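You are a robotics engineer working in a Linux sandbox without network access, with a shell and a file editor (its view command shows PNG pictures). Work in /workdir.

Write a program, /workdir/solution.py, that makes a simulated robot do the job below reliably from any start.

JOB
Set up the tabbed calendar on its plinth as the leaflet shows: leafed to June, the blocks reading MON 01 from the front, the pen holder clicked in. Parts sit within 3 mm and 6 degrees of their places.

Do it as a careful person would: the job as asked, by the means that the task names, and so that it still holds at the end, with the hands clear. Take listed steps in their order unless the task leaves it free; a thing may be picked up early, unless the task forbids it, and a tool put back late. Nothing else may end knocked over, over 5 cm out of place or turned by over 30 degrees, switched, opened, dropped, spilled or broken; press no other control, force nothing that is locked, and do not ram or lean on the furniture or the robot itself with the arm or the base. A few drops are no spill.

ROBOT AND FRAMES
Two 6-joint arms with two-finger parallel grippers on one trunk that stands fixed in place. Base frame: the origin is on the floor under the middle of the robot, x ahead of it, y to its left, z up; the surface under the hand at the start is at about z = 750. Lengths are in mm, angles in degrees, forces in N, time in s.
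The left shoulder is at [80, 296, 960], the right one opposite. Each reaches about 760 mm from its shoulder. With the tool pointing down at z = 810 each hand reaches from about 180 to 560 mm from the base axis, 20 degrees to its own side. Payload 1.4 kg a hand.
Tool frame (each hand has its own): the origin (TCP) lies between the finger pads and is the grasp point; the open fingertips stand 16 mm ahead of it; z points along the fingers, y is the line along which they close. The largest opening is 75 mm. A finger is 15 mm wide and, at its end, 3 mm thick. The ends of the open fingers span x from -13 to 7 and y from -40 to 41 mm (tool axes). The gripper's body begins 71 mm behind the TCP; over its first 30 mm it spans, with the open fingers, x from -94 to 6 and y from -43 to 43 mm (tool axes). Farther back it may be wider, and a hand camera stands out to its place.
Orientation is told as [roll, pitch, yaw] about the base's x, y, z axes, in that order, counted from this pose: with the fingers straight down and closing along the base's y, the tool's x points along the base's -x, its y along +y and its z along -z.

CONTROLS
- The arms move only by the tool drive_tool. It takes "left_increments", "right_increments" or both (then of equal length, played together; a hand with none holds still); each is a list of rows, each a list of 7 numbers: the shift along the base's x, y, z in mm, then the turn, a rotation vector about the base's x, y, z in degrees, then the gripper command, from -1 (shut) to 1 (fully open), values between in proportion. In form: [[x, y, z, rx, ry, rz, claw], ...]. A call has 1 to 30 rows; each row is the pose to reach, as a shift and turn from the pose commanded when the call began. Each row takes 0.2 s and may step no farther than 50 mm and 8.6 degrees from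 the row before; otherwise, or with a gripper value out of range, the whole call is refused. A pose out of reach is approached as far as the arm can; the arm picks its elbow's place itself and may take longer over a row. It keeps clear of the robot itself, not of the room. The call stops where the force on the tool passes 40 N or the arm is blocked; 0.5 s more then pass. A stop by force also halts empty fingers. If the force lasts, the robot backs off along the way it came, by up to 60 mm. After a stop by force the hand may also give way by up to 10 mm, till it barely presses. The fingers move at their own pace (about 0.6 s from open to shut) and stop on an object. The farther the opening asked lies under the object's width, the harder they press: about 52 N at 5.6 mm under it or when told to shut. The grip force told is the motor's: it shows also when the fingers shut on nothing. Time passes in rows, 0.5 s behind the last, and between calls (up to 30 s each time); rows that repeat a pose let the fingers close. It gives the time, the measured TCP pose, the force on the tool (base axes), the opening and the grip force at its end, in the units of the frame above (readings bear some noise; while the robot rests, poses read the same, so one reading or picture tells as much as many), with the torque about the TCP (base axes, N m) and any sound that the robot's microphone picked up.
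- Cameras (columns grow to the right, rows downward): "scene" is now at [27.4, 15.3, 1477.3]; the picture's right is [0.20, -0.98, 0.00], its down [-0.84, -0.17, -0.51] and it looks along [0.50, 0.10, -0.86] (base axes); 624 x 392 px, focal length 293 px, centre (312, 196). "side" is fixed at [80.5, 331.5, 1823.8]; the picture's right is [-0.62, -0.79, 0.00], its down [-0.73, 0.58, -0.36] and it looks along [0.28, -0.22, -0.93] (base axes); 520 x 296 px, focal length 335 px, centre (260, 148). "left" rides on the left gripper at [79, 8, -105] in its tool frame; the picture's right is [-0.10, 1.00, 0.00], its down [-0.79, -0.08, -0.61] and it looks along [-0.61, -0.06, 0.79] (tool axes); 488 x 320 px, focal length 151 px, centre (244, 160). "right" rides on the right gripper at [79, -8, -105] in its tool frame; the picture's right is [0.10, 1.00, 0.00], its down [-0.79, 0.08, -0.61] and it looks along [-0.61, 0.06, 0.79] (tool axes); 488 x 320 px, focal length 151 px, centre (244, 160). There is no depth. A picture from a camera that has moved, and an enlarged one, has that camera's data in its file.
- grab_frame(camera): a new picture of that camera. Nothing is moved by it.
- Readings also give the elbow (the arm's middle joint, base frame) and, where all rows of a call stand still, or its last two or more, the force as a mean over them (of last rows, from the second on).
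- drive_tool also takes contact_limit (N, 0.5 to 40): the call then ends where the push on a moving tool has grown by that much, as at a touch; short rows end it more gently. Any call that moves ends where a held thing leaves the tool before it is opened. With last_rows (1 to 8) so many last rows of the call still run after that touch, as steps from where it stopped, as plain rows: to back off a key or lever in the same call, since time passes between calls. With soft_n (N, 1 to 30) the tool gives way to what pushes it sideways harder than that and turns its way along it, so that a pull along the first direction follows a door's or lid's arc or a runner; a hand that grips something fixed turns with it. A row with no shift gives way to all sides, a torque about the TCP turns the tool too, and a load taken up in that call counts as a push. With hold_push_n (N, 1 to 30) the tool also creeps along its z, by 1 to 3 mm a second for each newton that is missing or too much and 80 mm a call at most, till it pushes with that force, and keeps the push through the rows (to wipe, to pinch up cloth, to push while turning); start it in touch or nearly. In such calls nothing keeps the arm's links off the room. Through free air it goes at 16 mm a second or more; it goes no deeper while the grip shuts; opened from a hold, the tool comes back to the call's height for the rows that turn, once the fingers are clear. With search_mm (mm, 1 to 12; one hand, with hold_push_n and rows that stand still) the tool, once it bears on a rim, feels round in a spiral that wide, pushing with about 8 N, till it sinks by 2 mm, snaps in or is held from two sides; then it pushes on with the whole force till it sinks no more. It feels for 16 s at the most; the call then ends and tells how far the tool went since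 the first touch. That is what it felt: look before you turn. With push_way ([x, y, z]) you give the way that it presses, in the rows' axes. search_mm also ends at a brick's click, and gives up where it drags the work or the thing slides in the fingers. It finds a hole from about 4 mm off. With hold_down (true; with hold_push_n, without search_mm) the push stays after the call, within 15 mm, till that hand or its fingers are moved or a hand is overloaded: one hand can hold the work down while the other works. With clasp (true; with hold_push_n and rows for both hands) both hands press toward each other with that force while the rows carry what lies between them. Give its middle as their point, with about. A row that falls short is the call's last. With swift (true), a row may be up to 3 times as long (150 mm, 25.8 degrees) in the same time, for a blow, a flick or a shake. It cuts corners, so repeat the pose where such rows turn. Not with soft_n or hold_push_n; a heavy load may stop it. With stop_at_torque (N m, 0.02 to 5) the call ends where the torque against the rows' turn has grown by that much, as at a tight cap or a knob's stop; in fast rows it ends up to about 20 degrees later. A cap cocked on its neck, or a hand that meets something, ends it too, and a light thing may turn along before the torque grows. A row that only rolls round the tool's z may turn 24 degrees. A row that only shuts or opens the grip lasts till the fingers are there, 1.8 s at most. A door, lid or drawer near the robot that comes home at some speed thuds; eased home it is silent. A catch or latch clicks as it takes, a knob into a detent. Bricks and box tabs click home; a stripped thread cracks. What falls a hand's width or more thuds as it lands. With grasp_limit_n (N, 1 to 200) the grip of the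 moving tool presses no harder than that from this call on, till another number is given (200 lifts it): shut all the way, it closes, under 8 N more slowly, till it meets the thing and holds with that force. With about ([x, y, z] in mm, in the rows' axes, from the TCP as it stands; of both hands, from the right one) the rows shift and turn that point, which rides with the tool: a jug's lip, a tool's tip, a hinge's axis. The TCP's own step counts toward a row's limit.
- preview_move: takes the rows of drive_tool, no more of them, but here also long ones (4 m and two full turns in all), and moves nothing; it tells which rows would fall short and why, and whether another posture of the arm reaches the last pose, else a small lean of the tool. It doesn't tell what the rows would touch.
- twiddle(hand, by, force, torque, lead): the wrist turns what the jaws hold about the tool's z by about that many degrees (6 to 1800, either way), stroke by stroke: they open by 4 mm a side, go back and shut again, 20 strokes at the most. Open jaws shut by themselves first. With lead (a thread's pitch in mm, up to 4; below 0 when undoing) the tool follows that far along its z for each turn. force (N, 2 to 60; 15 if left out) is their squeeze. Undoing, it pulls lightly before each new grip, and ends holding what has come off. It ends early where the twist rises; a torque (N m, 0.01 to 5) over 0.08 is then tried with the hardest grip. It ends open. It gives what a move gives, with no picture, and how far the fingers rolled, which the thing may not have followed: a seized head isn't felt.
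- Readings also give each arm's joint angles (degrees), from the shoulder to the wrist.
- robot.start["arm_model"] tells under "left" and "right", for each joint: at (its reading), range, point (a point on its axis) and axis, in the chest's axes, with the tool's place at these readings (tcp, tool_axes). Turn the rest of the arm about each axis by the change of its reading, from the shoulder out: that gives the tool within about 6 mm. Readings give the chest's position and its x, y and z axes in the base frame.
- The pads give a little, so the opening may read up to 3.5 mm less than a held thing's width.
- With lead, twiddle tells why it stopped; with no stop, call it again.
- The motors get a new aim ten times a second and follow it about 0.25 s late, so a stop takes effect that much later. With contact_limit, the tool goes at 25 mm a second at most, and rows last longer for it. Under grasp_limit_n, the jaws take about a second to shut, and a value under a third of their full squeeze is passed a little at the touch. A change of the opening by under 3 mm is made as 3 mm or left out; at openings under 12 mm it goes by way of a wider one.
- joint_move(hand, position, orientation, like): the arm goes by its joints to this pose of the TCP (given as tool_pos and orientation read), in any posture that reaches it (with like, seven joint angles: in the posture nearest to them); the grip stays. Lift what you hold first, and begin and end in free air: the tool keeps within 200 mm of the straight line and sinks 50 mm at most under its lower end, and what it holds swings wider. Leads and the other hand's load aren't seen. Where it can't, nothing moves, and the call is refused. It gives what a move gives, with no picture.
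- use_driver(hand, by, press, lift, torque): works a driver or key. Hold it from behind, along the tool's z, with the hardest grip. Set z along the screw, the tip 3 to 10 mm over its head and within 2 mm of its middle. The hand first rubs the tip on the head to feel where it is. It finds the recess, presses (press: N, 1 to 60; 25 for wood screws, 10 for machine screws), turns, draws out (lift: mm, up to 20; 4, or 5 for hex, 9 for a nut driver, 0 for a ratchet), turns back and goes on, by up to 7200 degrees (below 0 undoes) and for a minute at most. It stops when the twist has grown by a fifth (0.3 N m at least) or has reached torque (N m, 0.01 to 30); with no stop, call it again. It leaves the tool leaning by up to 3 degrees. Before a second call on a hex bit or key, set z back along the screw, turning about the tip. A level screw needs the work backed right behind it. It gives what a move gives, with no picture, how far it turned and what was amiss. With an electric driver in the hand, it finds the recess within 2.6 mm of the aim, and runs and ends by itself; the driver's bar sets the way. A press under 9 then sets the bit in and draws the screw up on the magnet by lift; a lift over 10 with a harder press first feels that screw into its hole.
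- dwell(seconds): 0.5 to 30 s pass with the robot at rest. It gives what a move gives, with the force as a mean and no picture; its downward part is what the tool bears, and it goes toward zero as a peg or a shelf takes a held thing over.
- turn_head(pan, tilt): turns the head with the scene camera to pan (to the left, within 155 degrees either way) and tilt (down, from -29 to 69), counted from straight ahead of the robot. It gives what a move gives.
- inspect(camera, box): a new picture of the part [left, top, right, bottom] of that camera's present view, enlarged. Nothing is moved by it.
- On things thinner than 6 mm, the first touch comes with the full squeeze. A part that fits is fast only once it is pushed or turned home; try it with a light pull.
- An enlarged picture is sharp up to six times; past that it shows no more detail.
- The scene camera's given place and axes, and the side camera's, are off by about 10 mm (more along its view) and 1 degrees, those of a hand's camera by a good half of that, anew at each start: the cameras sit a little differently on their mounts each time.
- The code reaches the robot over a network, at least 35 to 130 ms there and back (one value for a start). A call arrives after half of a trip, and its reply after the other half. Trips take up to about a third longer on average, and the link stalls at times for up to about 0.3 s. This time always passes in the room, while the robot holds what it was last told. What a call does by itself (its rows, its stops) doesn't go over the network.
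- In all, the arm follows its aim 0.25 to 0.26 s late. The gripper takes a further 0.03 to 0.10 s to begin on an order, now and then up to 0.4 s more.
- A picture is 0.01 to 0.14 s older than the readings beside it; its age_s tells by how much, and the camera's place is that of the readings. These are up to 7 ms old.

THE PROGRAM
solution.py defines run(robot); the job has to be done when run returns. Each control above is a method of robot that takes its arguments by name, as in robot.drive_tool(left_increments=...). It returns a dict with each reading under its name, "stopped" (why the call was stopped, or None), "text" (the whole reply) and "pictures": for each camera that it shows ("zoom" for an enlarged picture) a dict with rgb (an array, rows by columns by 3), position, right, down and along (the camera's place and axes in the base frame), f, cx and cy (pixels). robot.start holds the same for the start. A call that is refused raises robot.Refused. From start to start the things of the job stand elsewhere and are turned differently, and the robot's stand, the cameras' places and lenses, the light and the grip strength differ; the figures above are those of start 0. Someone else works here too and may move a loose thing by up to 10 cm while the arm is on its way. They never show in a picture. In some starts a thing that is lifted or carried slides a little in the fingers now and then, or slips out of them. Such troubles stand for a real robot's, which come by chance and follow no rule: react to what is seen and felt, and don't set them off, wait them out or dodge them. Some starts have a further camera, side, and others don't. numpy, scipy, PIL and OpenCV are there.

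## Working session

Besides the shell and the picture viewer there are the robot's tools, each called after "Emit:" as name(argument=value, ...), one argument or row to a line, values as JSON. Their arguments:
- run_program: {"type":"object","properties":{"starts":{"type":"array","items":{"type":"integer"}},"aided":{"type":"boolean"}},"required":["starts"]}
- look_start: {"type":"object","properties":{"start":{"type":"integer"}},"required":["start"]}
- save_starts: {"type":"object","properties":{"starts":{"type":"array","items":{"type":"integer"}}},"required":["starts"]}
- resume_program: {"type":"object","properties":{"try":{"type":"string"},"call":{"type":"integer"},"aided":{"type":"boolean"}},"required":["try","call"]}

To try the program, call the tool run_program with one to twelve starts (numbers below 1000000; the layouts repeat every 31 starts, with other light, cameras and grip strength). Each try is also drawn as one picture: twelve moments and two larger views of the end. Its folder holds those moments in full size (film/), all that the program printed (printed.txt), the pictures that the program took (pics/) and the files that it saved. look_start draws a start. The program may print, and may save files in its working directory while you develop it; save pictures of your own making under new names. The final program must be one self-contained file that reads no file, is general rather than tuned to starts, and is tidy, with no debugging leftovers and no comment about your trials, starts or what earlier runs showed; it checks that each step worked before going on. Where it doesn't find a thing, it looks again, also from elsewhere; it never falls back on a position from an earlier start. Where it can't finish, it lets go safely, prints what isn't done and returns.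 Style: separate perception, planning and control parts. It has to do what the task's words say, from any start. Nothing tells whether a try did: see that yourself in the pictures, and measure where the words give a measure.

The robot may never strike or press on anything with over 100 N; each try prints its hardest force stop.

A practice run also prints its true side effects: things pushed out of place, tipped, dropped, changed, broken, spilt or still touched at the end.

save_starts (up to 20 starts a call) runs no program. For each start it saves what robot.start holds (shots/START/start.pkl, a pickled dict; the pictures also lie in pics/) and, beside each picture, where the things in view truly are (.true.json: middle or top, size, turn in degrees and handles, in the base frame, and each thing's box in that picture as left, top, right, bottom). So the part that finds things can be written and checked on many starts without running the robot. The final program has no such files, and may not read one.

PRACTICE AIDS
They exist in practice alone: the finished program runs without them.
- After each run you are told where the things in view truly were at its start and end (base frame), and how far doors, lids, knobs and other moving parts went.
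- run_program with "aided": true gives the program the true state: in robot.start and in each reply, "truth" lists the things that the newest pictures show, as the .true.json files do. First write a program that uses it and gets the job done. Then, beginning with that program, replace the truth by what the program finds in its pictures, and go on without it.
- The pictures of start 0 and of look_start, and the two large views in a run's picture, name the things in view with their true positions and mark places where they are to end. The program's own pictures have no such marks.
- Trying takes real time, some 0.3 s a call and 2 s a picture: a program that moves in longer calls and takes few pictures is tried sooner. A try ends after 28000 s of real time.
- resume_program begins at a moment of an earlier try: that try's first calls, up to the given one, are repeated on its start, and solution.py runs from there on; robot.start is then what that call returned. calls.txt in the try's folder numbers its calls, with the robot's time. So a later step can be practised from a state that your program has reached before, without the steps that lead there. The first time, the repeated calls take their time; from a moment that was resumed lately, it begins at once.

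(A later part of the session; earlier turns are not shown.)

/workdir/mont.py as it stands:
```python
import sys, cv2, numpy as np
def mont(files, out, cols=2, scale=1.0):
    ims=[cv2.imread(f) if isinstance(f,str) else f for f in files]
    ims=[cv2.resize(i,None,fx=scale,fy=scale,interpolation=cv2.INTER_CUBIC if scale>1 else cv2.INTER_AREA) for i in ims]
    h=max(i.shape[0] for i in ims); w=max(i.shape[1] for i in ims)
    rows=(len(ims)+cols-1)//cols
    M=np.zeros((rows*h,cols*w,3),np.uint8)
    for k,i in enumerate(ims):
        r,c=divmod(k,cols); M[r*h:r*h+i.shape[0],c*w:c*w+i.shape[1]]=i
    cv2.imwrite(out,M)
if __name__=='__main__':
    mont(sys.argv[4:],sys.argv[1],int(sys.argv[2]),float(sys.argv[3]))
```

View /tmp/m.png

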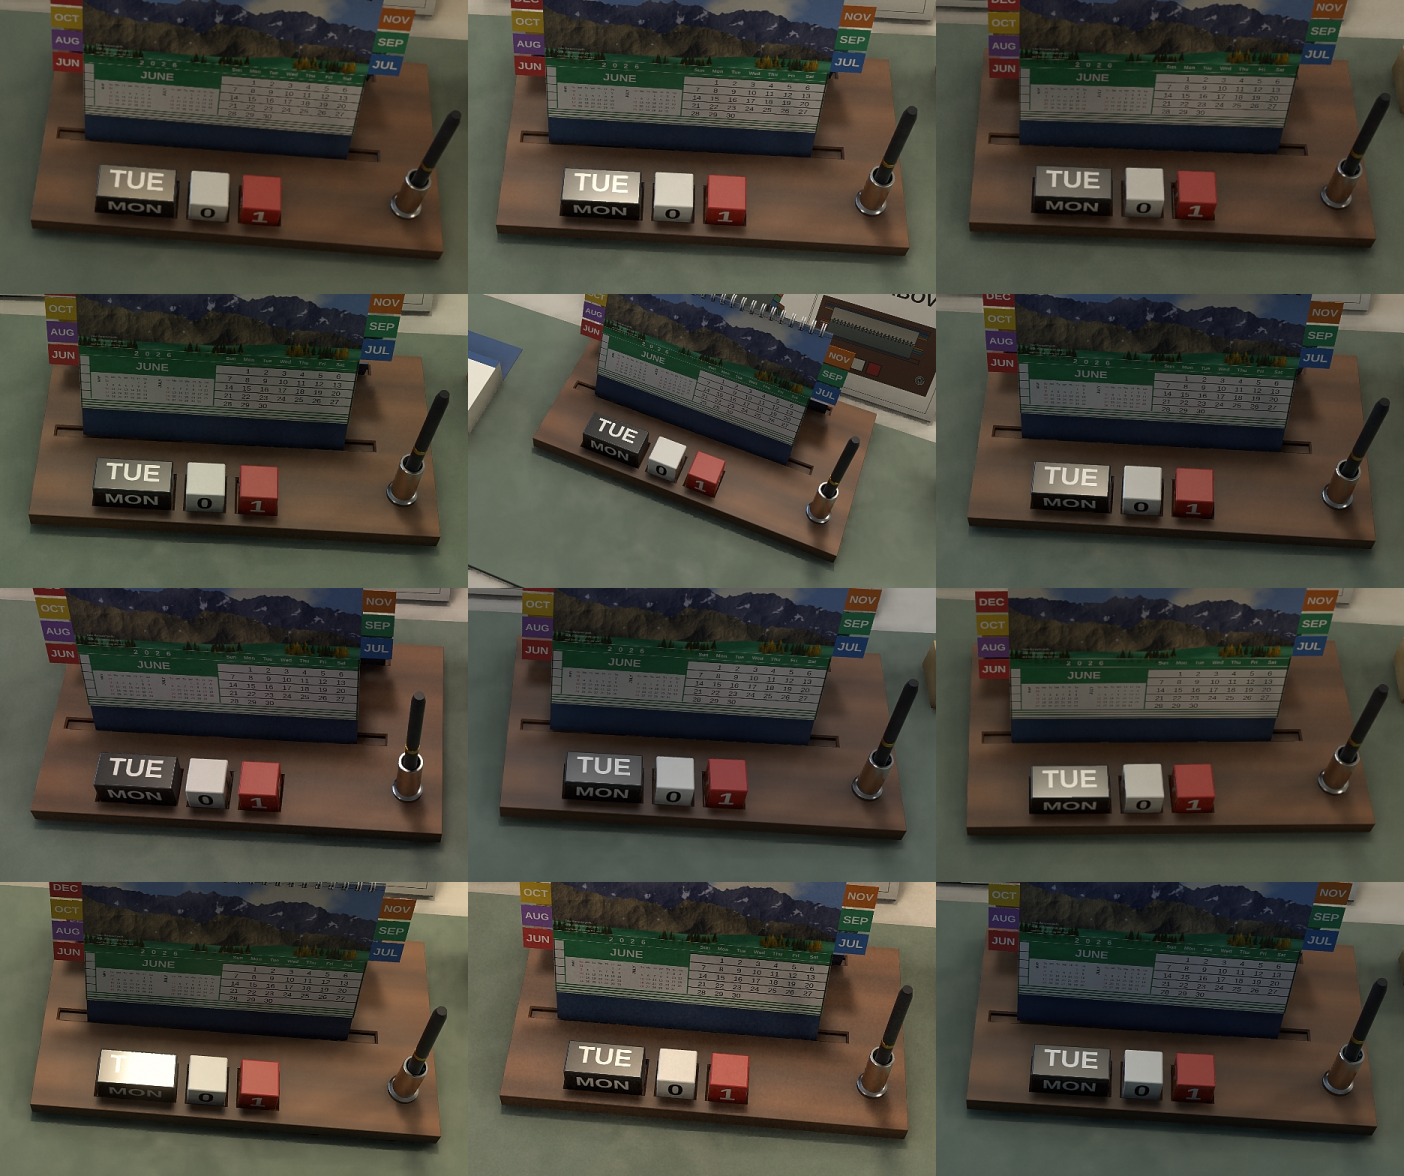

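Emit:
run_program(
  starts=[2013,2014,2015,2016,2017,2018,2019,2020,2021,2022,2023,2024],
)

```text
start 2013: the program ran to its end; ended at 554 s after 466 calls; force stops 0; side effects: none; picture: runs/120_start2013/film.png
truly, at the start (base frame, mm): calendar plinth middle [500.0, 207.0, 764.0], turned -92.0 degrees; date cube middle [400.0, -236.0, 770.0], turned 130.0 degrees; tabbed calendar middle [480.0, 469.0, 794.0], turned -89.0 degrees; weekday block middle [431.0, -138.0, 770.0], turned -165.0 degrees; date cube middle [667.0, -214.0, 768.0], turned 174.0 degrees; desk pen middle [592.0, -160.0, 827.0], turned -89.0 degrees; pen holder middle [592.0, -102.0, 807.0], turned -89.0 degrees; desk pad middle [488.0, 169.0, 752.0], turned -89.0 degrees; back board middle [469.0, 469.0, 792.0], turned to -0.0 degrees (shut 0.0, open 28.0); tabbed january leaf middle [489.0, 467.0, 798.0], turned to -0.0 degrees (shut 0.0, open 329.0); tabbed march leaf middle [489.0, 467.0, 798.0], turned to -0.0 degrees (shut 0.0, open 329.0); tabbed may leaf middle [490.0, 467.0, 797.0], turned to -0.0 degrees (shut 0.0, open 329.0); tabbed july leaf middle [490.0, 467.0, 797.0], turned to -0.0 degrees (shut 0.0, open 329.0); tabbed september leaf middle [490.0, 467.0, 796.0], turned to -0.0 degrees (shut 0.0, open 329.0); tabbed november leaf middle [491.0, 467.0, 796.0], turned to -0.0 degrees (shut 0.0, open 329.0); tabbed february leaf middle [489.0, 471.0, 798.0], turned to -0.0 degrees (shut 0.0, open 329.0)
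truly, at the end (base frame, mm): calendar plinth middle [493.0, 131.0, 764.0], turned -89.0 degrees; date cube middle [430.0, 153.0, 782.0], turned -89.0 degrees; tabbed calendar middle [504.0, 148.0, 855.0], turned -89.0 degrees; weekday block middle [429.0, 210.0, 782.0], turned -89.0 degrees; date cube middle [431.0, 111.0, 782.0], turned -90.0 degrees; desk pen middle [444.0, -4.0, 846.0], turned -85.0 degrees; pen holder middle [442.0, -4.0, 791.0], turned -89.0 degrees; pen middle [450.0, -555.0, 755.0], turned 5.0 degrees; memo block middle [509.0, 469.0, 773.0], turned -89.0 degrees; pen middle [490.0, -510.0, 755.0], turned -10.0 degrees; highlighter middle [470.0, -605.0, 759.0], turned -4.0 degrees; pad of post slips middle [420.0, -750.0, 754.0], turned -86.0 degrees
truly, parts that move: back board turns from 0 (shut) to 28 (open) degrees: -0 at the start, -0 to 28 on the way, 27.9 at the end; tabbed january leaf turns from 0 (shut) to 329 (open) degrees: -0 at the start, -0 to 329.5 on the way, 329.3 at the end; tabbed march leaf turns from 0 (shut) to 329 (open) degrees: -0 at the start, -0 to 329.4 on the way, 329.3 at the end; tabbed may leaf turns from 0 (shut) to 329 (open) degrees: -0 at the start, -0 to 329.4 on the way, 329.3 at the end; tabbed july leaf turns from 0 (shut) to 329 (open) degrees: -0 at the start, -0 to -0 on the way, -0 at the end; tabbed september leaf turns from 0 (shut) to 329 (open) degrees: -0 at the start, -0 to -0 on the way, -0 at the end; tabbed november leaf turns from 0 (shut) to 329 (open) degrees: -0 at the start, -0 to -0 on the way, -0 at the end; tabbed february leaf turns from 0 (shut) to 329 (open) degrees: -0 at the start, -0 to 329.4 on the way, 329.3 at the end
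The calendar is set up.

start 2014: the program ran to its end; ended at 493 s after 422 calls; force stops 0; side effects: none; picture: runs/120_start2014/film.png
truly, at the start (base frame, mm): calendar plinth middle [510.0, 55.0, 764.0], turned -91.0 degrees; date cube middle [349.0, -295.0, 770.0], turned -106.0 degrees; tabbed calendar middle [481.0, 393.0, 794.0], turned -91.0 degrees; weekday block middle [409.0, -217.0, 770.0], turned -83.0 degrees; date cube middle [375.0, -35.0, 770.0], turned 51.0 degrees; desk pen middle [578.0, -239.0, 827.0], turned -91.0 degrees; pen holder middle [579.0, -181.0, 807.0], turned -91.0 degrees; desk pad middle [482.0, 93.0, 752.0], turned -91.0 degrees; pen middle [450.0, -605.0, 755.0], turned 5.0 degrees; pen middle [490.0, -560.0, 755.0], turned -10.0 degrees; back board middle [470.0, 393.0, 792.0], turned to -0.0 degrees (shut 0.0, open 28.0); tabbed january leaf middle [490.0, 391.0, 798.0], turned to -0.0 degrees (shut 0.0, open 329.0); tabbed march leaf middle [491.0, 391.0, 798.0], turned to -0.0 degrees (shut 0.0, open 329.0); tabbed may leaf middle [491.0, 391.0, 797.0], turned to -0.0 degrees (shut 0.0, open 329.0); tabbed july leaf middle [491.0, 391.0, 797.0], turned to -0.0 degrees (shut 0.0, open 329.0); tabbed september leaf middle [492.0, 390.0, 796.0], turned to -0.0 degrees (shut 0.0, open 329.0)
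truly, at the end (base frame, mm): calendar plinth middle [510.0, 55.0, 764.0], turned -91.0 degrees; date cube middle [448.0, 77.0, 782.0], turned -91.0 degrees; tabbed calendar middle [521.0, 72.0, 855.0], turned -91.0 degrees; weekday block middle [448.0, 134.0, 782.0], turned -91.0 degrees; date cube middle [447.0, 37.0, 782.0], turned -90.0 degrees; desk pen middle [457.0, -80.0, 846.0], turned -77.0 degrees; pen holder middle [455.0, -79.0, 791.0], turned -135.0 degrees; pen middle [450.0, -605.0, 755.0], turned 5.0 degrees; memo block middle [509.0, 392.0, 773.0], turned -91.0 degrees; pen middle [490.0, -560.0, 755.0], turned -10.0 degrees; highlighter middle [470.0, -655.0, 759.0], turned -4.0 degrees; pad of post slips middle [420.0, -800.0, 754.0], turned -86.0 degrees
truly, parts that move: back board turns from 0 (shut) to 28 (open) degrees: -0 at the start, -0 to 28 on the way, 28 at the end; tabbed january leaf turns from 0 (shut) to 329 (open) degrees: -0 at the start, -0 to 330 on the way, 329.2 at the end; tabbed march leaf turns from 0 (shut) to 329 (open) degrees: -0 at the start, -0 to 329.5 on the way, 329.2 at the end; tabbed may leaf turns from 0 (shut) to 329 (open) degrees: -0 at the start, -0 to 329.2 on the way, 329.2 at the end; tabbed july leaf turns from 0 (shut) to 329 (open) degrees: -0 at the start, -0 to -0 on the way, -0 at the end; tabbed september leaf turns from 0 (shut) to 329 (open) degrees: -0 at the start, -0 to -0 on the way, -0 at the end; tabbed february leaf turns from 0 (shut) to 329 (open) degrees: -0 at the start, -0 to 330 on the way, 329.2 at the end; tabbed april leaf turns from 0 (shut) to 329 (open) degrees: -0 at the start, -0 to 329.5 on the way, 329.2 at the end
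The calendar is set up.

start 2015: the program ran to its end; ended at 656 s after 567 calls; force stops 0; side effects: none; picture: runs/120_start2015/film.png
truly, at the start (base frame, mm): calendar plinth middle [469.0, 116.0, 764.0], turned -90.0 degrees; date cube middle [420.0, -233.0, 770.0], turned 65.0 degrees; tabbed calendar middle [438.0, 453.0, 794.0], turned -90.0 degrees; weekday block middle [387.0, -141.0, 770.0], turned -3.0 degrees; date cube middle [323.0, -6.0, 770.0], turned -24.0 degrees; desk pen middle [540.0, -177.0, 827.0], turned -90.0 degrees; pen holder middle [541.0, -119.0, 807.0], turned -90.0 degrees; pen middle [440.0, -510.0, 755.0], turned -10.0 degrees; pen middle [400.0, -555.0, 755.0], turned 5.0 degrees; highlighter middle [420.0, -605.0, 759.0], turned -4.0 degrees; back board middle [426.0, 453.0, 792.0], turned to -0.0 degrees (shut 0.0, open 28.0); desk pad middle [441.0, 153.0, 752.0], turned -90.0 degrees; tabbed january leaf middle [447.0, 451.0, 798.0], turned to -0.0 degrees (shut 0.0, open 329.0); tabbed march leaf middle [447.0, 451.0, 798.0], turned to -0.0 degrees (shut 0.0, open 329.0); tabbed may leaf middle [447.0, 451.0, 797.0], turned to -0.0 degrees (shut 0.0, open 329.0); tabbed july leaf middle [448.0, 451.0, 797.0], turned to -0.0 degrees (shut 0.0, open 329.0)
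truly, at the end (base frame, mm): calendar plinth middle [468.0, 115.0, 764.0], turned -90.0 degrees; date cube middle [406.0, 138.0, 782.0], turned -91.0 degrees; tabbed calendar middle [479.0, 134.0, 855.0], turned -90.0 degrees; weekday block middle [406.0, 195.0, 782.0], turned -90.0 degrees; date cube middle [406.0, 97.0, 782.0], turned -91.0 degrees; desk pen middle [413.0, -20.0, 846.0], turned -91.0 degrees; pen holder middle [415.0, -19.0, 791.0], turned -58.0 degrees; pen middle [400.0, -555.0, 755.0], turned 5.0 degrees; memo block middle [467.0, 453.0, 773.0], turned -90.0 degrees; pen middle [440.0, -510.0, 755.0], turned -10.0 degrees; highlighter middle [420.0, -605.0, 759.0], turned -4.0 degrees; pad of post slips middle [370.0, -750.0, 754.0], turned -86.0 degrees; tabbed june leaf middle [478.0, 136.0, 865.0], turned to -0.0 degrees (shut 0.0, open 329.0); tabbed august leaf middle [479.0, 136.0, 865.0], turned to -0.0 degrees (shut 0.0, open 329.0); sticky notes middle [590.0, -580.0, 755.0], turned -78.0 degrees; tabbed october leaf middle [480.0, 136.0, 865.0], turned to -0.0 degrees (shut 0.0, open 329.0)
truly, parts that move: back board turns from 0 (shut) to 28 (open) degrees: -0 at the start, -0 to 28 on the way, 27.9 at the end; tabbed january leaf turns from 0 (shut) to 329 (open) degrees: -0 at the start, -0 to 329.8 on the way, 329.3 at the end; tabbed march leaf turns from 0 (shut) to 329 (open) degrees: -0 at the start, -0 to 329.4 on the way, 329.3 at the end; tabbed may leaf turns from 0 (shut) to 329 (open) degrees: -0 at the start, -0 to 329.3 on the way, 329.3 at the end; tabbed july leaf turns from 0 (shut) to 329 (open) degrees: -0 at the start, -0 to -0 on the way, -0 at the end; tabbed february leaf turns from 0 (shut) to 329 (open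) degrees: -0 at the start, -0 to 329.4 on the way, 329.3 at the end; tabbed april leaf turns from 0 (shut) to 329 (open) degrees: -0 at the start, -0 to 329.3 on the way, 329.3 at the end; tabbed june leaf turns from 0 (shut) to 329 (open) degrees: -0 at the start, -0 to -0 on the way, -0 at the end
The calendar is set up.

start 2016: the program ran to its end; ended at 519 s after 438 calls; force stops 0; side effects: none; picture: runs/120_start2016/film.png
truly, at the start (base frame, mm): calendar plinth middle [446.0, 68.0, 764.0], turned -94.0 degrees; date cube middle [398.0, -157.0, 770.0], turned -68.0 degrees; tabbed calendar middle [426.0, 386.0, 794.0], turned -90.0 degrees; weekday block middle [357.0, -223.0, 770.0], turned -82.0 degrees; date cube middle [472.0, -331.0, 770.0], turned 153.0 degrees; desk pen middle [526.0, -244.0, 827.0], turned -90.0 degrees; pen holder middle [528.0, -186.0, 807.0], turned -90.0 degrees; desk pad middle [429.0, 86.0, 752.0], turned -90.0 degrees; pen middle [440.0, -610.0, 755.0], turned -10.0 degrees; back board middle [415.0, 386.0, 792.0], turned to -0.0 degrees (shut 0.0, open 28.0); pen middle [400.0, -655.0, 755.0], turned 5.0 degrees; tabbed january leaf middle [435.0, 384.0, 798.0], turned to -0.0 degrees (shut 0.0, open 329.0); tabbed march leaf middle [435.0, 384.0, 798.0], turned to -0.0 degrees (shut 0.0, open 329.0); tabbed may leaf middle [436.0, 384.0, 797.0], turned to -0.0 degrees (shut 0.0, open 329.0); tabbed july leaf middle [436.0, 384.0, 797.0], turned to -0.0 degrees (shut 0.0, open 329.0); tabbed september leaf middle [436.0, 384.0, 796.0], turned to -0.0 degrees (shut 0.0, open 329.0)
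truly, at the end (base frame, mm): calendar plinth middle [446.0, 68.0, 764.0], turned -94.0 degrees; date cube middle [385.0, 96.0, 782.0], turned -94.0 degrees; tabbed calendar middle [458.0, 84.0, 855.0], turned -94.0 degrees; weekday block middle [389.0, 153.0, 782.0], turned -94.0 degrees; date cube middle [382.0, 55.0, 782.0], turned -94.0 degrees; desk pen middle [384.0, -62.0, 846.0], turned 102.0 degrees; pen holder middle [383.0, -62.0, 791.0], turned -65.0 degrees; memo block middle [456.0, 386.0, 773.0], turned -91.0 degrees; pen middle [400.0, -655.0, 755.0], turned 5.0 degrees; pen middle [440.0, -610.0, 755.0], turned -10.0 degrees; highlighter middle [420.0, -705.0, 759.0], turned -4.0 degrees
truly, parts that move: back board turns from 0 (shut) to 28 (open) degrees: -0 at the start, -0 to 28 on the way, 28 at the end; tabbed january leaf turns from 0 (shut) to 329 (open) degrees: -0 at the start, -0 to 330.1 on the way, 329.2 at the end; tabbed march leaf turns from 0 (shut) to 329 (open) degrees: -0 at the start, -0 to 329.5 on the way, 329.2 at the end; tabbed may leaf turns from 0 (shut) to 329 (open) degrees: -0 at the start, -0 to 329.2 on the way, 329.2 at the end; tabbed july leaf turns from 0 (shut) to 329 (open) degrees: -0 at the start, -0 to -0 on the way, -0 at the end; tabbed september leaf turns from 0 (shut) to 329 (open) degrees: -0 at the start, -0 to -0 on the way, -0 at the end; tabbed february leaf turns from 0 (shut) to 329 (open) degrees: -0 at the start, -0 to 329.7 on the way, 329.2 at the end; tabbed april leaf turns from 0 (shut) to 329 (open) degrees: -0 at the start, -0 to 329.2 on the way, 329.2 at the end
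The calendar is set up.

start 2017: the program ran to its end; ended at 903 s after 753 calls; force stops 0; side effects: none; picture: runs/120_start2017/film.png
truly, at the start (base frame, mm): calendar plinth middle [470.0, -62.0, 764.0], turned 98.0 degrees; date cube middle [318.0, -32.0, 770.0], turned -13.0 degrees; tabbed calendar middle [426.0, 247.0, 794.0], turned -90.0 degrees; weekday block middle [365.0, -364.0, 770.0], turned -82.0 degrees; date cube middle [289.0, -281.0, 770.0], turned 43.0 degrees; desk pen middle [534.0, -383.0, 827.0], turned -90.0 degrees; pen holder middle [535.0, -325.0, 807.0], turned -90.0 degrees; desk pad middle [433.0, -53.0, 752.0], turned -90.0 degrees; back board middle [415.0, 246.0, 792.0], turned to -0.0 degrees (shut 0.0, open 28.0); tabbed january leaf middle [435.0, 245.0, 798.0], turned to -0.0 degrees (shut 0.0, open 329.0); tabbed march leaf middle [435.0, 245.0, 798.0], turned to -0.0 degrees (shut 0.0, open 329.0); tabbed may leaf middle [436.0, 245.0, 797.0], turned to -0.0 degrees (shut 0.0, open 329.0); tabbed july leaf middle [436.0, 245.0, 797.0], turned to -0.0 degrees (shut 0.0, open 329.0); tabbed september leaf middle [436.0, 245.0, 796.0], turned to -0.0 degrees (shut 0.0, open 329.0); tabbed november leaf middle [437.0, 245.0, 796.0], turned to -0.0 degrees (shut 0.0, open 329.0); tabbed february leaf middle [435.0, 249.0, 798.0], turned to -0.0 degrees (shut 0.0, open 329.0)
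truly, at the end (base frame, mm): calendar plinth middle [458.0, -89.0, 764.0], turned -90.0 degrees; date cube middle [395.0, -66.0, 782.0], turned -90.0 degrees; tabbed calendar middle [470.0, -72.0, 855.0], turned -91.0 degrees; weekday block middle [396.0, -9.0, 782.0], turned -91.0 degrees; date cube middle [395.0, -108.0, 782.0], turned -91.0 degrees; desk pen middle [426.0, -221.0, 867.0], turned -71.0 degrees; pen holder middle [404.0, -224.0, 791.0], turned 90.0 degrees; memo block middle [443.0, 248.0, 773.0], turned -95.0 degrees; pen middle [440.0, -710.0, 755.0], turned -10.0 degrees; drilled block middle [534.0, -354.0, 772.0], turned -90.0 degrees; pen middle [400.0, -755.0, 755.0], turned 5.0 degrees; highlighter middle [420.0, -805.0, 759.0], turned -4.0 degrees
truly, parts that move: back board turns from 0 (shut) to 28 (open) degrees: -0 at the start, -0 to 28 on the way, 28 at the end; tabbed january leaf turns from 0 (shut) to 329 (open) degrees: -0 at the start, -0 to 329.8 on the way, 329.2 at the end; tabbed march leaf turns from 0 (shut) to 329 (open) degrees: -0 at the start, -0 to 329.7 on the way, 329.2 at the end; tabbed may leaf turns from 0 (shut) to 329 (open) degrees: -0 at the start, -0 to 329.3 on the way, 329.2 at the end; tabbed july leaf turns from 0 (shut) to 329 (open) degrees: -0 at the start, -0 to -0 on the way, -0 at the end; tabbed september leaf turns from 0 (shut) to 329 (open) degrees: -0 at the start, -0 to -0 on the way, -0 at the end; tabbed november leaf turns from 0 (shut) to 329 (open) degrees: -0 at the start, -0 to -0 on the way, -0 at the end; tabbed february leaf turns from 0 (shut) to 329 (open) degrees: -0 at the start, -0 to 329.8 on the way, 329.2 at the end
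Trouble: the desk pen is not where it was.
Trouble: the desk pen is nowhere to be seen.
Trouble: the desk pen is not where it was.
Trouble: the desk pen is not where it was.
Trouble: the desk pen is not where it was.
Trouble: the desk pen is not where it was.
Trouble: the desk pen is not where it was.
Trouble: the desk pen is nowhere to be seen.
Trouble: the desk pen is not where it was.
Trouble: the desk pen is not where it was.
Trouble: the desk pen is nowhere to be seen.
Not done: seating the desk pen.

start 2018: the program ran to its end; ended at 552 s after 474 calls; force stops 0; side effects: none; picture: runs/120_start2018/film.png
truly, at the start (base frame, mm): calendar plinth middle [510.0, 42.0, 764.0], turned -90.0 degrees; date cube middle [654.0, -266.0, 768.0], turned 10.0 degrees; tabbed calendar middle [480.0, 379.0, 794.0], turned -90.0 degrees; weekday block middle [396.0, -213.0, 770.0], turned -174.0 degrees; date cube middle [467.0, -317.0, 770.0], turned -122.0 degrees; desk pen middle [579.0, -251.0, 827.0], turned -90.0 degrees; pen holder middle [580.0, -193.0, 807.0], turned -90.0 degrees; desk pad middle [482.0, 79.0, 752.0], turned -90.0 degrees; back board middle [468.0, 379.0, 792.0], turned to -0.0 degrees (shut 0.0, open 28.0); pen middle [450.0, -655.0, 755.0], turned 5.0 degrees; pen middle [490.0, -610.0, 755.0], turned -10.0 degrees; tabbed january leaf middle [488.0, 377.0, 798.0], turned to -0.0 degrees (shut 0.0, open 329.0); tabbed march leaf middle [489.0, 377.0, 798.0], turned to -0.0 degrees (shut 0.0, open 329.0); tabbed may leaf middle [489.0, 377.0, 797.0], turned to -0.0 degrees (shut 0.0, open 329.0); tabbed july leaf middle [489.0, 377.0, 797.0], turned to -0.0 degrees (shut 0.0, open 329.0); tabbed september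 leaf middle [490.0, 377.0, 796.0], turned to -0.0 degrees (shut 0.0, open 329.0)
truly, at the end (base frame, mm): calendar plinth middle [509.0, 42.0, 764.0], turned -90.0 degrees; date cube middle [447.0, 64.0, 782.0], turned -90.0 degrees; tabbed calendar middle [520.0, 59.0, 855.0], turned -91.0 degrees; weekday block middle [447.0, 122.0, 782.0], turned -90.0 degrees; date cube middle [447.0, 24.0, 782.0], turned -90.0 degrees; desk pen middle [457.0, -92.0, 846.0], turned -74.0 degrees; pen holder middle [456.0, -93.0, 791.0], turned -135.0 degrees; memo block middle [508.0, 379.0, 773.0], turned -91.0 degrees; pen middle [450.0, -655.0, 755.0], turned 5.0 degrees; pen middle [490.0, -610.0, 755.0], turned -10.0 degrees; highlighter middle [470.0, -705.0, 759.0], turned -4.0 degrees
truly, parts that move: back board turns from 0 (shut) to 28 (open) degrees: -0 at the start, -0 to 28 on the way, 28 at the end; tabbed january leaf turns from 0 (shut) to 329 (open) degrees: -0 at the start, -0 to 329.4 on the way, 329.2 at the end; tabbed march leaf turns from 0 (shut) to 329 (open) degrees: -0 at the start, -0 to 329.3 on the way, 329.2 at the end; tabbed may leaf turns from 0 (shut) to 329 (open) degrees: -0 at the start, -0 to 329.3 on the way, 329.2 at the end; tabbed july leaf turns from 0 (shut) to 329 (open) degrees: -0 at the start, -0 to -0 on the way, -0 at the end; tabbed september leaf turns from 0 (shut) to 329 (open) degrees: -0 at the start, -0 to -0 on the way, -0 at the end; tabbed february leaf turns from 0 (shut) to 329 (open) degrees: -0 at the start, -0 to 329.4 on the way, 329.2 at the end; tabbed april leaf turns from 0 (shut) to 329 (open) degrees: -0 at the start, -0 to 329.3 on the way, 329.2 at the end
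The calendar is set up.

start 2019: the program ran to its end; ended at 476 s after 399 calls; force stops 0; side effects: none; picture: runs/120_start2019/film.png
truly, at the start (base frame, mm): calendar plinth middle [464.0, -58.0, 764.0], turned -89.0 degrees; date cube middle [351.0, -436.0, 770.0], turned -138.0 degrees; tabbed calendar middle [427.0, 279.0, 794.0], turned -89.0 degrees; weekday block middle [403.0, -339.0, 770.0], turned -92.0 degrees; date cube middle [293.0, -216.0, 770.0], turned -32.0 degrees; desk pen middle [539.0, -350.0, 827.0], turned -89.0 degrees; pen holder middle [539.0, -292.0, 807.0], turned -89.0 degrees; desk pad middle [435.0, -21.0, 752.0], turned -89.0 degrees; back board middle [415.0, 279.0, 792.0], turned to -0.0 degrees (shut 0.0, open 28.0); tabbed january leaf middle [436.0, 277.0, 798.0], turned to -0.0 degrees (shut 0.0, open 329.0); tabbed march leaf middle [436.0, 277.0, 798.0], turned to -0.0 degrees (shut 0.0, open 329.0); tabbed may leaf middle [436.0, 277.0, 797.0], turned to -0.0 degrees (shut 0.0, open 329.0); tabbed july leaf middle [437.0, 277.0, 797.0], turned to -0.0 degrees (shut 0.0, open 329.0); tabbed september leaf middle [437.0, 277.0, 796.0], turned to -0.0 degrees (shut 0.0, open 329.0); tabbed november leaf middle [437.0, 277.0, 796.0], turned to -0.0 degrees (shut 0.0, open 329.0); tabbed february leaf middle [435.0, 281.0, 798.0], turned to -0.0 degrees (shut 0.0, open 329.0)
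truly, at the end (base frame, mm): calendar plinth middle [464.0, -58.0, 764.0], turned -89.0 degrees; date cube middle [401.0, -36.0, 782.0], turned -89.0 degrees; tabbed calendar middle [475.0, -39.0, 855.0], turned -90.0 degrees; weekday block middle [400.0, 21.0, 782.0], turned -89.0 degrees; date cube middle [401.0, -77.0, 782.0], turned -89.0 degrees; desk pen middle [414.0, -193.0, 846.0], turned -58.0 degrees; pen holder middle [412.0, -193.0, 791.0], turned 91.0 degrees; pen middle [440.0, -660.0, 755.0], turned -10.0 degrees; memo block middle [452.0, 279.0, 773.0], turned -91.0 degrees; pen middle [400.0, -705.0, 755.0], turned 5.0 degrees; highlighter middle [420.0, -755.0, 759.0], turned -4.0 degrees; drilled block middle [537.0, -320.0, 772.0], turned -89.0 degrees
truly, parts that move: back board turns from 0 (shut) to 28 (open) degrees: -0 at the start, -0 to 28 on the way, 28 at the end; tabbed january leaf turns from 0 (shut) to 329 (open) degrees: -0 at the start, -0 to 329.8 on the way, 329.2 at the end; tabbed march leaf turns from 0 (shut) to 329 (open) degrees: -0 at the start, -0 to 329.4 on the way, 329.2 at the end; tabbed may leaf turns from 0 (shut) to 329 (open) degrees: -0 at the start, -0 to 329.2 on the way, 329.2 at the end; tabbed july leaf turns from 0 (shut) to 329 (open) degrees: -0 at the start, -0 to -0 on the way, -0 at the end; tabbed september leaf turns from 0 (shut) to 329 (open) degrees: -0 at the start, -0 to -0 on the way, -0 at the end; tabbed november leaf turns from 0 (shut) to 329 (open) degrees: -0 at the start, -0 to -0 on the way, -0 at the end; tabbed february leaf turns from 0 (shut) to 329 (open) degrees: -0 at the start, -0 to 329.8 on the way, 329.2 at the end
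The calendar is set up.

start 2020: the program ran to its end; ended at 597 s after 489 calls; force stops 0; side effects: none; picture: runs/120_start2020/film.png
truly, at the start (base frame, mm): calendar plinth middle [462.0, 94.0, 764.0], turned -90.0 degrees; date cube middle [609.0, -228.0, 768.0], turned 103.0 degrees; tabbed calendar middle [431.0, 432.0, 794.0], turned -90.0 degrees; weekday block middle [363.0, -178.0, 770.0], turned -82.0 degrees; date cube middle [390.0, -264.0, 770.0], turned -168.0 degrees; desk pen middle [532.0, -199.0, 827.0], turned -90.0 degrees; pen holder middle [533.0, -141.0, 807.0], turned -90.0 degrees; desk pad middle [435.0, 132.0, 752.0], turned -90.0 degrees; pen middle [400.0, -555.0, 755.0], turned 5.0 degrees; pen middle [440.0, -510.0, 755.0], turned -10.0 degrees; back board middle [420.0, 432.0, 792.0], turned to -0.0 degrees (shut 0.0, open 28.0); tabbed january leaf middle [440.0, 430.0, 798.0], turned to -0.0 degrees (shut 0.0, open 329.0); tabbed march leaf middle [441.0, 430.0, 798.0], turned to -0.0 degrees (shut 0.0, open 329.0); tabbed may leaf middle [441.0, 430.0, 797.0], turned to -0.0 degrees (shut 0.0, open 329.0); tabbed july leaf middle [441.0, 430.0, 797.0], turned to -0.0 degrees (shut 0.0, open 329.0); tabbed september leaf middle [442.0, 430.0, 796.0], turned to -0.0 degrees (shut 0.0, open 329.0)
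truly, at the end (base frame, mm): calendar plinth middle [462.0, 94.0, 764.0], turned -90.0 degrees; date cube middle [400.0, 117.0, 782.0], turned -91.0 degrees; tabbed calendar middle [473.0, 111.0, 855.0], turned -91.0 degrees; weekday block middle [400.0, 173.0, 782.0], turned -90.0 degrees; date cube middle [400.0, 75.0, 782.0], turned -91.0 degrees; desk pen middle [409.0, -41.0, 846.0], turned -60.0 degrees; pen holder middle [409.0, -41.0, 791.0], turned -77.0 degrees; pen middle [400.0, -555.0, 755.0], turned 5.0 degrees; memo block middle [461.0, 431.0, 773.0], turned -90.0 degrees; pen middle [440.0, -510.0, 755.0], turned -10.0 degrees; highlighter middle [420.0, -605.0, 759.0], turned -4.0 degrees; pad of post slips middle [370.0, -750.0, 754.0], turned -86.0 degrees; sticky notes middle [590.0, -580.0, 755.0], turned -78.0 degrees
truly, parts that move: back board turns from 0 (shut) to 28 (open) degrees: -0 at the start, -0 to 28 on the way, 28 at the end; tabbed january leaf turns from 0 (shut) to 329 (open) degrees: -0 at the start, -0 to 329.7 on the way, 329.2 at the end; tabbed march leaf turns from 0 (shut) to 329 (open) degrees: -0 at the start, -0 to 329.4 on the way, 329.2 at the end; tabbed may leaf turns from 0 (shut) to 329 (open) degrees: -0 at the start, -0 to 329.2 on the way, 329.2 at the end; tabbed july leaf turns from 0 (shut) to 329 (open) degrees: -0 at the start, -0 to -0 on the way, -0 at the end; tabbed september leaf turns from 0 (shut) to 329 (open) degrees: -0 at the start, -0 to -0 on the way, -0 at the end; tabbed february leaf turns from 0 (shut) to 329 (open) degrees: -0 at the start, -0 to 329.7 on the way, 329.2 at the end; tabbed april leaf turns from 0 (shut) to 329 (open) degrees: -0 at the start, -0 to 329.4 on the way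, 329.2 at the end
The calendar is set up.

start 2021: the program ran to its end; ended at 487 s after 414 calls; force stops 0; side effects: none; picture: runs/120_start2021/film.png
truly, at the start (base frame, mm): calendar plinth middle [505.0, 39.0, 764.0], turned -90.0 degrees; date cube middle [455.0, -334.0, 770.0], turned 112.0 degrees; tabbed calendar middle [473.0, 377.0, 794.0], turned -90.0 degrees; weekday block middle [407.0, -233.0, 770.0], turned -82.0 degrees; date cube middle [339.0, -297.0, 770.0], turned -173.0 degrees; desk pen middle [576.0, -253.0, 827.0], turned -90.0 degrees; pen holder middle [577.0, -195.0, 807.0], turned -90.0 degrees; desk pad middle [477.0, 77.0, 752.0], turned -90.0 degrees; pen middle [450.0, -655.0, 755.0], turned 5.0 degrees; pen middle [490.0, -610.0, 755.0], turned -10.0 degrees; back board middle [462.0, 377.0, 792.0], turned to -0.0 degrees (shut 0.0, open 28.0); tabbed january leaf middle [482.0, 375.0, 798.0], turned to -0.0 degrees (shut 0.0, open 329.0); tabbed march leaf middle [482.0, 375.0, 798.0], turned to -0.0 degrees (shut 0.0, open 329.0); tabbed may leaf middle [483.0, 375.0, 797.0], turned to -0.0 degrees (shut 0.0, open 329.0); tabbed july leaf middle [483.0, 375.0, 797.0], turned to -0.0 degrees (shut 0.0, open 329.0); tabbed september leaf middle [483.0, 375.0, 796.0], turned to -0.0 degrees (shut 0.0, open 329.0)
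truly, at the end (base frame, mm): calendar plinth middle [505.0, 40.0, 764.0], turned -90.0 degrees; date cube middle [443.0, 63.0, 782.0], turned -90.0 degrees; tabbed calendar middle [516.0, 57.0, 855.0], turned -90.0 degrees; weekday block middle [443.0, 119.0, 782.0], turned -90.0 degrees; date cube middle [442.0, 21.0, 782.0], turned -90.0 degrees; desk pen middle [454.0, -96.0, 846.0], turned -76.0 degrees; pen holder middle [452.0, -95.0, 791.0], turned -135.0 degrees; memo block middle [501.0, 377.0, 773.0], turned -91.0 degrees; pen middle [450.0, -655.0, 755.0], turned 5.0 degrees; pen middle [490.0, -610.0, 755.0], turned -10.0 degrees; highlighter middle [470.0, -705.0, 759.0], turned -4.0 degrees
truly, parts that move: back board turns from 0 (shut) to 28 (open) degrees: -0 at the start, -0 to 28 on the way, 28 at the end; tabbed january leaf turns from 0 (shut) to 329 (open) degrees: -0 at the start, -0 to 329.8 on the way, 329.2 at the end; tabbed march leaf turns from 0 (shut) to 329 (open) degrees: -0 at the start, -0 to 329.4 on the way, 329.2 at the end; tabbed may leaf turns from 0 (shut) to 329 (open) degrees: -0 at the start, -0 to 329.2 on the way, 329.2 at the end; tabbed july leaf turns from 0 (shut) to 329 (open) degrees: -0 at the start, -0 to -0 on the way, -0 at the end; tabbed september leaf turns from 0 (shut) to 329 (open) degrees: -0 at the start, -0 to -0 on the way, -0 at the end; tabbed february leaf turns from 0 (shut) to 329 (open) degrees: -0 at the start, -0 to 329.5 on the way, 329.2 at the end; tabbed april leaf turns from 0 (shut) to 329 (open) degrees: -0 at the start, -0 to 329.4 on the way, 329.2 at the end
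The calendar is set up.

start 2022: the program ran to its end; ended at 627 s after 506 calls; force stops 0; side effects: none; picture: runs/120_start2022/film.png
truly, at the start (base frame, mm): calendar plinth middle [459.0, 45.0, 764.0], turned -90.0 degrees; date cube middle [275.0, 0.0, 770.0], turned 40.0 degrees; tabbed calendar middle [428.0, 382.0, 794.0], turned -90.0 degrees; weekday block middle [354.0, -212.0, 770.0], turned 173.0 degrees; date cube middle [295.0, -82.0, 770.0], turned 81.0 degrees; desk pen middle [529.0, -248.0, 827.0], turned -90.0 degrees; pen holder middle [530.0, -190.0, 807.0], turned -90.0 degrees; back board middle [417.0, 382.0, 792.0], turned to -0.0 degrees (shut 0.0, open 28.0); tabbed january leaf middle [437.0, 380.0, 798.0], turned to -0.0 degrees (shut 0.0, open 329.0); tabbed march leaf middle [437.0, 380.0, 798.0], turned to -0.0 degrees (shut 0.0, open 329.0); tabbed may leaf middle [437.0, 380.0, 797.0], turned to -0.0 degrees (shut 0.0, open 329.0); tabbed july leaf middle [438.0, 380.0, 797.0], turned to -0.0 degrees (shut 0.0, open 329.0); tabbed september leaf middle [438.0, 380.0, 796.0], turned to -0.0 degrees (shut 0.0, open 329.0); tabbed november leaf middle [438.0, 380.0, 796.0], turned to -0.0 degrees (shut 0.0, open 329.0); tabbed february leaf middle [437.0, 384.0, 798.0], turned to -0.0 degrees (shut 0.0, open 329.0); tabbed april leaf middle [437.0, 384.0, 798.0], turned to -0.0 degrees (shut 0.0, open 329.0)
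truly, at the end (base frame, mm): calendar plinth middle [459.0, 44.0, 764.0], turned -90.0 degrees; date cube middle [397.0, 67.0, 782.0], turned -90.0 degrees; tabbed calendar middle [470.0, 62.0, 855.0], turned -90.0 degrees; weekday block middle [397.0, 124.0, 782.0], turned -90.0 degrees; date cube middle [397.0, 26.0, 782.0], turned -90.0 degrees; desk pen middle [404.0, -90.0, 846.0], turned -76.0 degrees; pen holder middle [406.0, -90.0, 791.0], turned -136.0 degrees; pen middle [400.0, -605.0, 755.0], turned 5.0 degrees; memo block middle [457.0, 382.0, 773.0], turned -91.0 degrees; pen middle [440.0, -560.0, 755.0], turned -10.0 degrees; highlighter middle [420.0, -655.0, 759.0], turned -4.0 degrees; pad of post slips middle [370.0, -800.0, 754.0], turned -86.0 degrees; sticky notes middle [590.0, -630.0, 755.0], turned -78.0 degrees
truly, parts that move: back board turns from 0 (shut) to 28 (open) degrees: -0 at the start, -0 to 28 on the way, 28 at the end; tabbed january leaf turns from 0 (shut) to 329 (open) degrees: -0 at the start, -0 to 329.7 on the way, 329.2 at the end; tabbed march leaf turns from 0 (shut) to 329 (open) degrees: -0 at the start, -0 to 329.2 on the way, 329.2 at the end; tabbed may leaf turns from 0 (shut) to 329 (open) degrees: -0 at the start, -0 to 329.2 on the way, 329.2 at the end; tabbed july leaf turns from 0 (shut) to 329 (open) degrees: -0 at the start, -0 to -0 on the way, -0 at the end; tabbed september leaf turns from 0 (shut) to 329 (open) degrees: -0 at the start, -0 to -0 on the way, -0 at the end; tabbed november leaf turns from 0 (shut) to 329 (open) degrees: -0 at the start, -0 to -0 on the way, -0 at the end; tabbed february leaf turns from 0 (shut) to 329 (open) degrees: -0 at the start, -0 to 329.6 on the way,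 329.2 at the end
Trouble: the weekday block slipped from the right hand.
Trouble: the weekday block did not sink into its pocket.
The calendar is set up.

start 2023: the program ran to its end; ended at 491 s after 428 calls; force stops 0; side effects: none; picture: runs/120_start2023/film.png
truly, at the start (base frame, mm): calendar plinth middle [455.0, -82.0, 764.0], turned -90.0 degrees; date cube middle [443.0, -450.0, 770.0], turned 46.0 degrees; tabbed calendar middle [423.0, 256.0, 794.0], turned -90.0 degrees; weekday block middle [356.0, -354.0, 770.0], turned -82.0 degrees; date cube middle [296.0, -284.0, 770.0], turned -98.0 degrees; desk pen middle [525.0, -375.0, 827.0], turned -90.0 degrees; pen holder middle [526.0, -317.0, 807.0], turned -90.0 degrees; desk pad middle [427.0, -44.0, 752.0], turned -90.0 degrees; back board middle [412.0, 256.0, 792.0], turned to -0.0 degrees (shut 0.0, open 28.0); tabbed january leaf middle [432.0, 254.0, 798.0], turned to -0.0 degrees (shut 0.0, open 329.0); tabbed march leaf middle [432.0, 254.0, 798.0], turned to -0.0 degrees (shut 0.0, open 329.0); tabbed may leaf middle [433.0, 254.0, 797.0], turned to -0.0 degrees (shut 0.0, open 329.0); tabbed july leaf middle [433.0, 254.0, 797.0], turned to -0.0 degrees (shut 0.0, open 329.0); tabbed september leaf middle [433.0, 254.0, 796.0], turned to -0.0 degrees (shut 0.0, open 329.0); tabbed november leaf middle [434.0, 254.0, 796.0], turned to -0.0 degrees (shut 0.0, open 329.0); tabbed february leaf middle [432.0, 257.0, 798.0], turned to -0.0 degrees (shut 0.0, open 329.0)
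truly, at the end (base frame, mm): calendar plinth middle [454.0, -82.0, 764.0], turned -90.0 degrees; date cube middle [392.0, -59.0, 782.0], turned -90.0 degrees; tabbed calendar middle [465.0, -65.0, 855.0], turned -90.0 degrees; weekday block middle [392.0, -1.0, 782.0], turned -90.0 degrees; date cube middle [392.0, -99.0, 782.0], turned -91.0 degrees; desk pen middle [400.0, -214.0, 846.0], turned -75.0 degrees; pen holder middle [401.0, -216.0, 791.0], turned 145.0 degrees; memo block middle [445.0, 256.0, 773.0], turned -90.0 degrees; pen middle [440.0, -710.0, 755.0], turned -10.0 degrees; pen middle [400.0, -755.0, 755.0], turned 5.0 degrees; drilled block middle [524.0, -346.0, 772.0], turned -90.0 degrees; highlighter middle [420.0, -805.0, 759.0], turned -4.0 degrees
truly, parts that move: back board turns from 0 (shut) to 28 (open) degrees: -0 at the start, -0 to 28 on the way, 28 at the end; tabbed january leaf turns from 0 (shut) to 329 (open) degrees: -0 at the start, -0 to 329.5 on the way, 329.2 at the end; tabbed march leaf turns from 0 (shut) to 329 (open) degrees: -0 at the start, -0 to 329.4 on the way, 329.2 at the end; tabbed may leaf turns from 0 (shut) to 329 (open) degrees: -0 at the start, -0 to 329.3 on the way, 329.2 at the end; tabbed july leaf turns from 0 (shut) to 329 (open) degrees: -0 at the start, -0 to -0 on the way, -0 at the end; tabbed september leaf turns from 0 (shut) to 329 (open) degrees: -0 at the start, -0 to -0 on the way, -0 at the end; tabbed november leaf turns from 0 (shut) to 329 (open) degrees: -0 at the start, -0 to -0 on the way, -0 at the end; tabbed february leaf turns from 0 (shut) to 329 (open) degrees: -0 at the start, -0 to 329.5 on the way, 329.2 at the end
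The calendar is set up.

start 2024: the program ran to its end; ended at 471 s after 404 calls; force stops 0; side effects: none; picture: runs/120_start2024/film.png
truly, at the start (base frame, mm): calendar plinth middle [459.0, 31.0, 764.0], turned -90.0 degrees; date cube middle [318.0, -33.0, 770.0], turned 39.0 degrees; tabbed calendar middle [425.0, 369.0, 794.0], turned -90.0 degrees; weekday block middle [349.0, -227.0, 770.0], turned -41.0 degrees; date cube middle [426.0, -369.0, 769.0], turned 150.0 degrees; desk pen middle [533.0, -261.0, 827.0], turned -90.0 degrees; pen holder middle [533.0, -203.0, 807.0], turned -90.0 degrees; back board middle [413.0, 369.0, 792.0], turned to -0.0 degrees (shut 0.0, open 28.0); tabbed february leaf middle [433.0, 371.0, 798.0], turned to -0.0 degrees (shut 0.0, open 329.0); tabbed april leaf middle [434.0, 371.0, 798.0], turned to -0.0 degrees (shut 0.0, open 329.0); tabbed january leaf middle [434.0, 367.0, 798.0], turned to -0.0 degrees (shut 0.0, open 329.0); tabbed june leaf middle [434.0, 371.0, 797.0], turned to -0.0 degrees (shut 0.0, open 329.0); tabbed march leaf middle [434.0, 367.0, 798.0], turned to -0.0 degrees (shut 0.0, open 329.0); tabbed august leaf middle [434.0, 371.0, 797.0], turned to -0.0 degrees (shut 0.0, open 329.0); tabbed may leaf middle [434.0, 367.0, 797.0], turned to -0.0 degrees (shut 0.0, open 329.0); tabbed october leaf middle [435.0, 371.0, 796.0], turned to -0.0 degrees (shut 0.0, open 329.0)
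truly, at the end (base frame, mm): calendar plinth middle [459.0, 32.0, 764.0], turned -90.0 degrees; date cube middle [397.0, 54.0, 782.0], turned -89.0 degrees; tabbed calendar middle [471.0, 51.0, 855.0], turned -90.0 degrees; weekday block middle [396.0, 111.0, 782.0], turned -90.0 degrees; date cube middle [397.0, 13.0, 782.0], turned -90.0 degrees; desk pen middle [405.0, -104.0, 846.0], turned -74.0 degrees; pen holder middle [407.0, -103.0, 791.0], turned -74.0 degrees; memo block middle [453.0, 369.0, 773.0], turned -90.0 degrees; pen middle [440.0, -610.0, 755.0], turned -10.0 degrees; pen middle [400.0, -655.0, 755.0], turned 5.0 degrees; highlighter middle [420.0, -705.0, 759.0], turned -4.0 degrees; drilled block middle [532.0, -232.0, 772.0], turned -89.0 degrees
truly, parts that move: back board turns from 0 (shut) to 28 (open) degrees: -0 at the start, -0 to 28 on the way, 28 at the end; tabbed february leaf turns from 0 (shut) to 329 (open) degrees: -0 at the start, -0 to 330.1 on the way, 329.2 at the end; tabbed april leaf turns from 0 (shut) to 329 (open) degrees: -0 at the start, -0 to 329.7 on the way, 329.2 at the end; tabbed january leaf turns from 0 (shut) to 329 (open) degrees: -0 at the start, -0 to 330.1 on the way, 329.2 at the end; tabbed june leaf turns from 0 (shut) to 329 (open) degrees: -0 at the start, -0 to -0 on the way, -0 at the end; tabbed march leaf turns from 0 (shut) to 329 (open) degrees: -0 at the start, -0 to 329.7 on the way, 329.2 at the end; tabbed august leaf turns from 0 (shut) to 329 (open) degrees: -0 at the start, -0 to -0 on the way, -0 at the end; tabbed may leaf turns from 0 (shut) to 329 (open) degrees: -0 at the start, -0 to 329.2 on the way, 329.2 at the end
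The calendar is set up.
```

```bash
cd /workdir && ls runs/120_start2017/pics/*.png | sed 's/.*\///; s/.png//' | awk -F_ '$1>480{printf "%s%s ",$1,substr($2,1,1)}' | cut -c1-1200; echo; grep -n "def sight_part" -A32 src/survey.py; grep -n "def find_rod" -A45 src/survey.py
```

```text
486z 490z 491z 494z 500z 508z 509z 510z 511z 512z 513z 514z 517z 518z 519z 520z 524z 525z 527z 528z 533z 534z 535z 536z 537z 538z 539z 541z 542z 543z 544z 548z 549z 550z 551z 555z 556z 557z 561z 562z 563z 565z 566z 567z 568z 569z 570z 571z 574z 575z 579z 580z 582z 583z 588z 589z 590z 591z 592z 593z 594z 596z 597z 602z 603z 605z 606z 611z 612z 613z 614z 615z 616z 617z 619z 620z 624z 625z 627z 628z 632z 633z 634z 635z 636z 637z 638z 641z 642z 646z 647z 649z 650z 654z 655z 656z 657z 658z 659z 660z 662z 663z 667z 668z 670z 671z 677z 678z 679z 680z 681z 682z 683z 685z 686z 687z 688z 691z 692z 693z 694z 698z 699z 700z 705z 706z 707z 709z 710z 711z 712z 713z 714z 715z 717z 718z 720z 721z 722z 723z 724z 725z 726z 727z 728z 729z 730z 731z 732z 733z 734z 735z 736z 737z 739z 740z 744z 745z 747z 748z 754z 755z 756z 757z 758z 759z 760z 762z 763z 767z 768z 770z 771z 776z 777z 778z 779z 780z 781z 782z 784z 785z 786z 787z 791z 792z 793z 794z 798z 799z 800z 804z 805z 806z 

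232:    def sight_part(self, camera, name):
233-        """A small part's pose as a hand sees it from near by, or None."""
234-        base = self.layout.socket_of(name)
235-        if base is None:
236-            return (self.sight_block if name in BLOCK_SIZES else self.sight_rod)(camera, name, self.layout[name])
237-        seen = self.sight_base(camera, base)
238-        if seen is not None and (name, base) == ("holder", "plinth"):
239-            return seen @ self.layout.on_plinth(name)
240-        return None if seen is None else self.sight_socketed(camera, name, base, seen)
241-
242-    def sight_plinth_past(self, camera, name, held, guess, doubt):
243-        """The plinth's pose as a hand sees it past the part that it holds in this pose, or None."""
244-        model, besides = (PLINTH_WITH_HOLDER, "holder") if name == "pen" else (FINE_PLINTH_EDGES, None)
245-        hidden = [transform(held, box_corners(*SHAPES[name][-1])), *self.blockers("plinth", camera, besides=besides)]
246-        return camera.sight(model, guess, doubt, 0.5, hidden, fewest=9)
247-
248-    # ---- the calendar ----
249-
250-    def learn_print(self):
251-        """Takes down the print of the calendar on its riser, by which it is then known from any side."""
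252-        view = self.head.look(transform(self.layout["calendar"], box_corners(*CALENDAR_BOX)), 12)
253-        frame = locate(view, EDGES["calendar"], self.layout["calendar"], (4, 4, 2, 1, 1, 2), 0.55).frame
254-        self.front = printed_calendar(view, frame, 0)
255-        self.tabs, self.landmarks = self.front.prints[:12], Landmarks(view, frame, CALENDAR_BOX)
256-        self.layout.note("riser", frame)
257-
258-    def find_by_print(self, camera):
259-        """Looks all over the desk for the calendar, lying or standing. Tells whether it was found."""
260-        guesses = [self.layout["calendar"]] * ("calendar" in self.layout.bases)
261-        for guess in self.landmarks.poses_in(self.desk_view(camera)) + guesses:
262-            frame = camera.sight(self.front, guess, (8, 8, 8, 3, 3, 3), 0.5)
263-            if frame is not None:
264-                self.layout.note("calendar", frame)
```

```bash
cd /workdir && P=runs/120_start2017/pics; python3 mont.py /tmp/m.png 4 0.55 $P/{571,574,575,579,580,582,583,588,589,590,591,592}_zoom.png; grep -n "def " src/survey.py | sed 's/    def //' | tr '\n' ' '
```

```text
11:def desk_white(view): 19:def pad_white(view, pad): 33:__init__(self, head, arms, layout): 39:level_head(self, seen, height): 46:find_desk(self): 54:find_pad(self, view): 66:level_on_plinth(self): 72:blockers(self, name, camera, point=None, besides=None): 81:view_of(self, camera, name, model, guess, doubt): 84:on_desk(self, points): 88:desk_view(self, camera): 91:resting_at(self, view, pixel, name, stance): 99:spots(self, camera, name): 109:remember_desk(self, name): 116:changes(self, name): 122:candidates(self, camera, name, guess, doubt, rough): 136:sight_large(self, camera, name, guess, rough): 148:sight_block(self, camera, name, guess, rough=False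): 162:sight_base(self, camera, base): 168:sight_socketed(self, camera, name, base, frame): 174:sight_rod(self, camera, name, guess, rough=False): 183:guesses(self, camera, name): 192:find(self, name, camera): 207:seated_pose(self, camera, name, frame): 215:sits_askew(self, camera, name): 220:find_socketed(self, name, camera): 232:sight_part(self, camera, name): 242:sight_plinth_past(self, camera, name, held, guess, doubt): 250:learn_print(self): 258:find_by_print(self, camera): 268:watch_calendar(self, camera, calendar): 278:inspect_calendar(self): 
```

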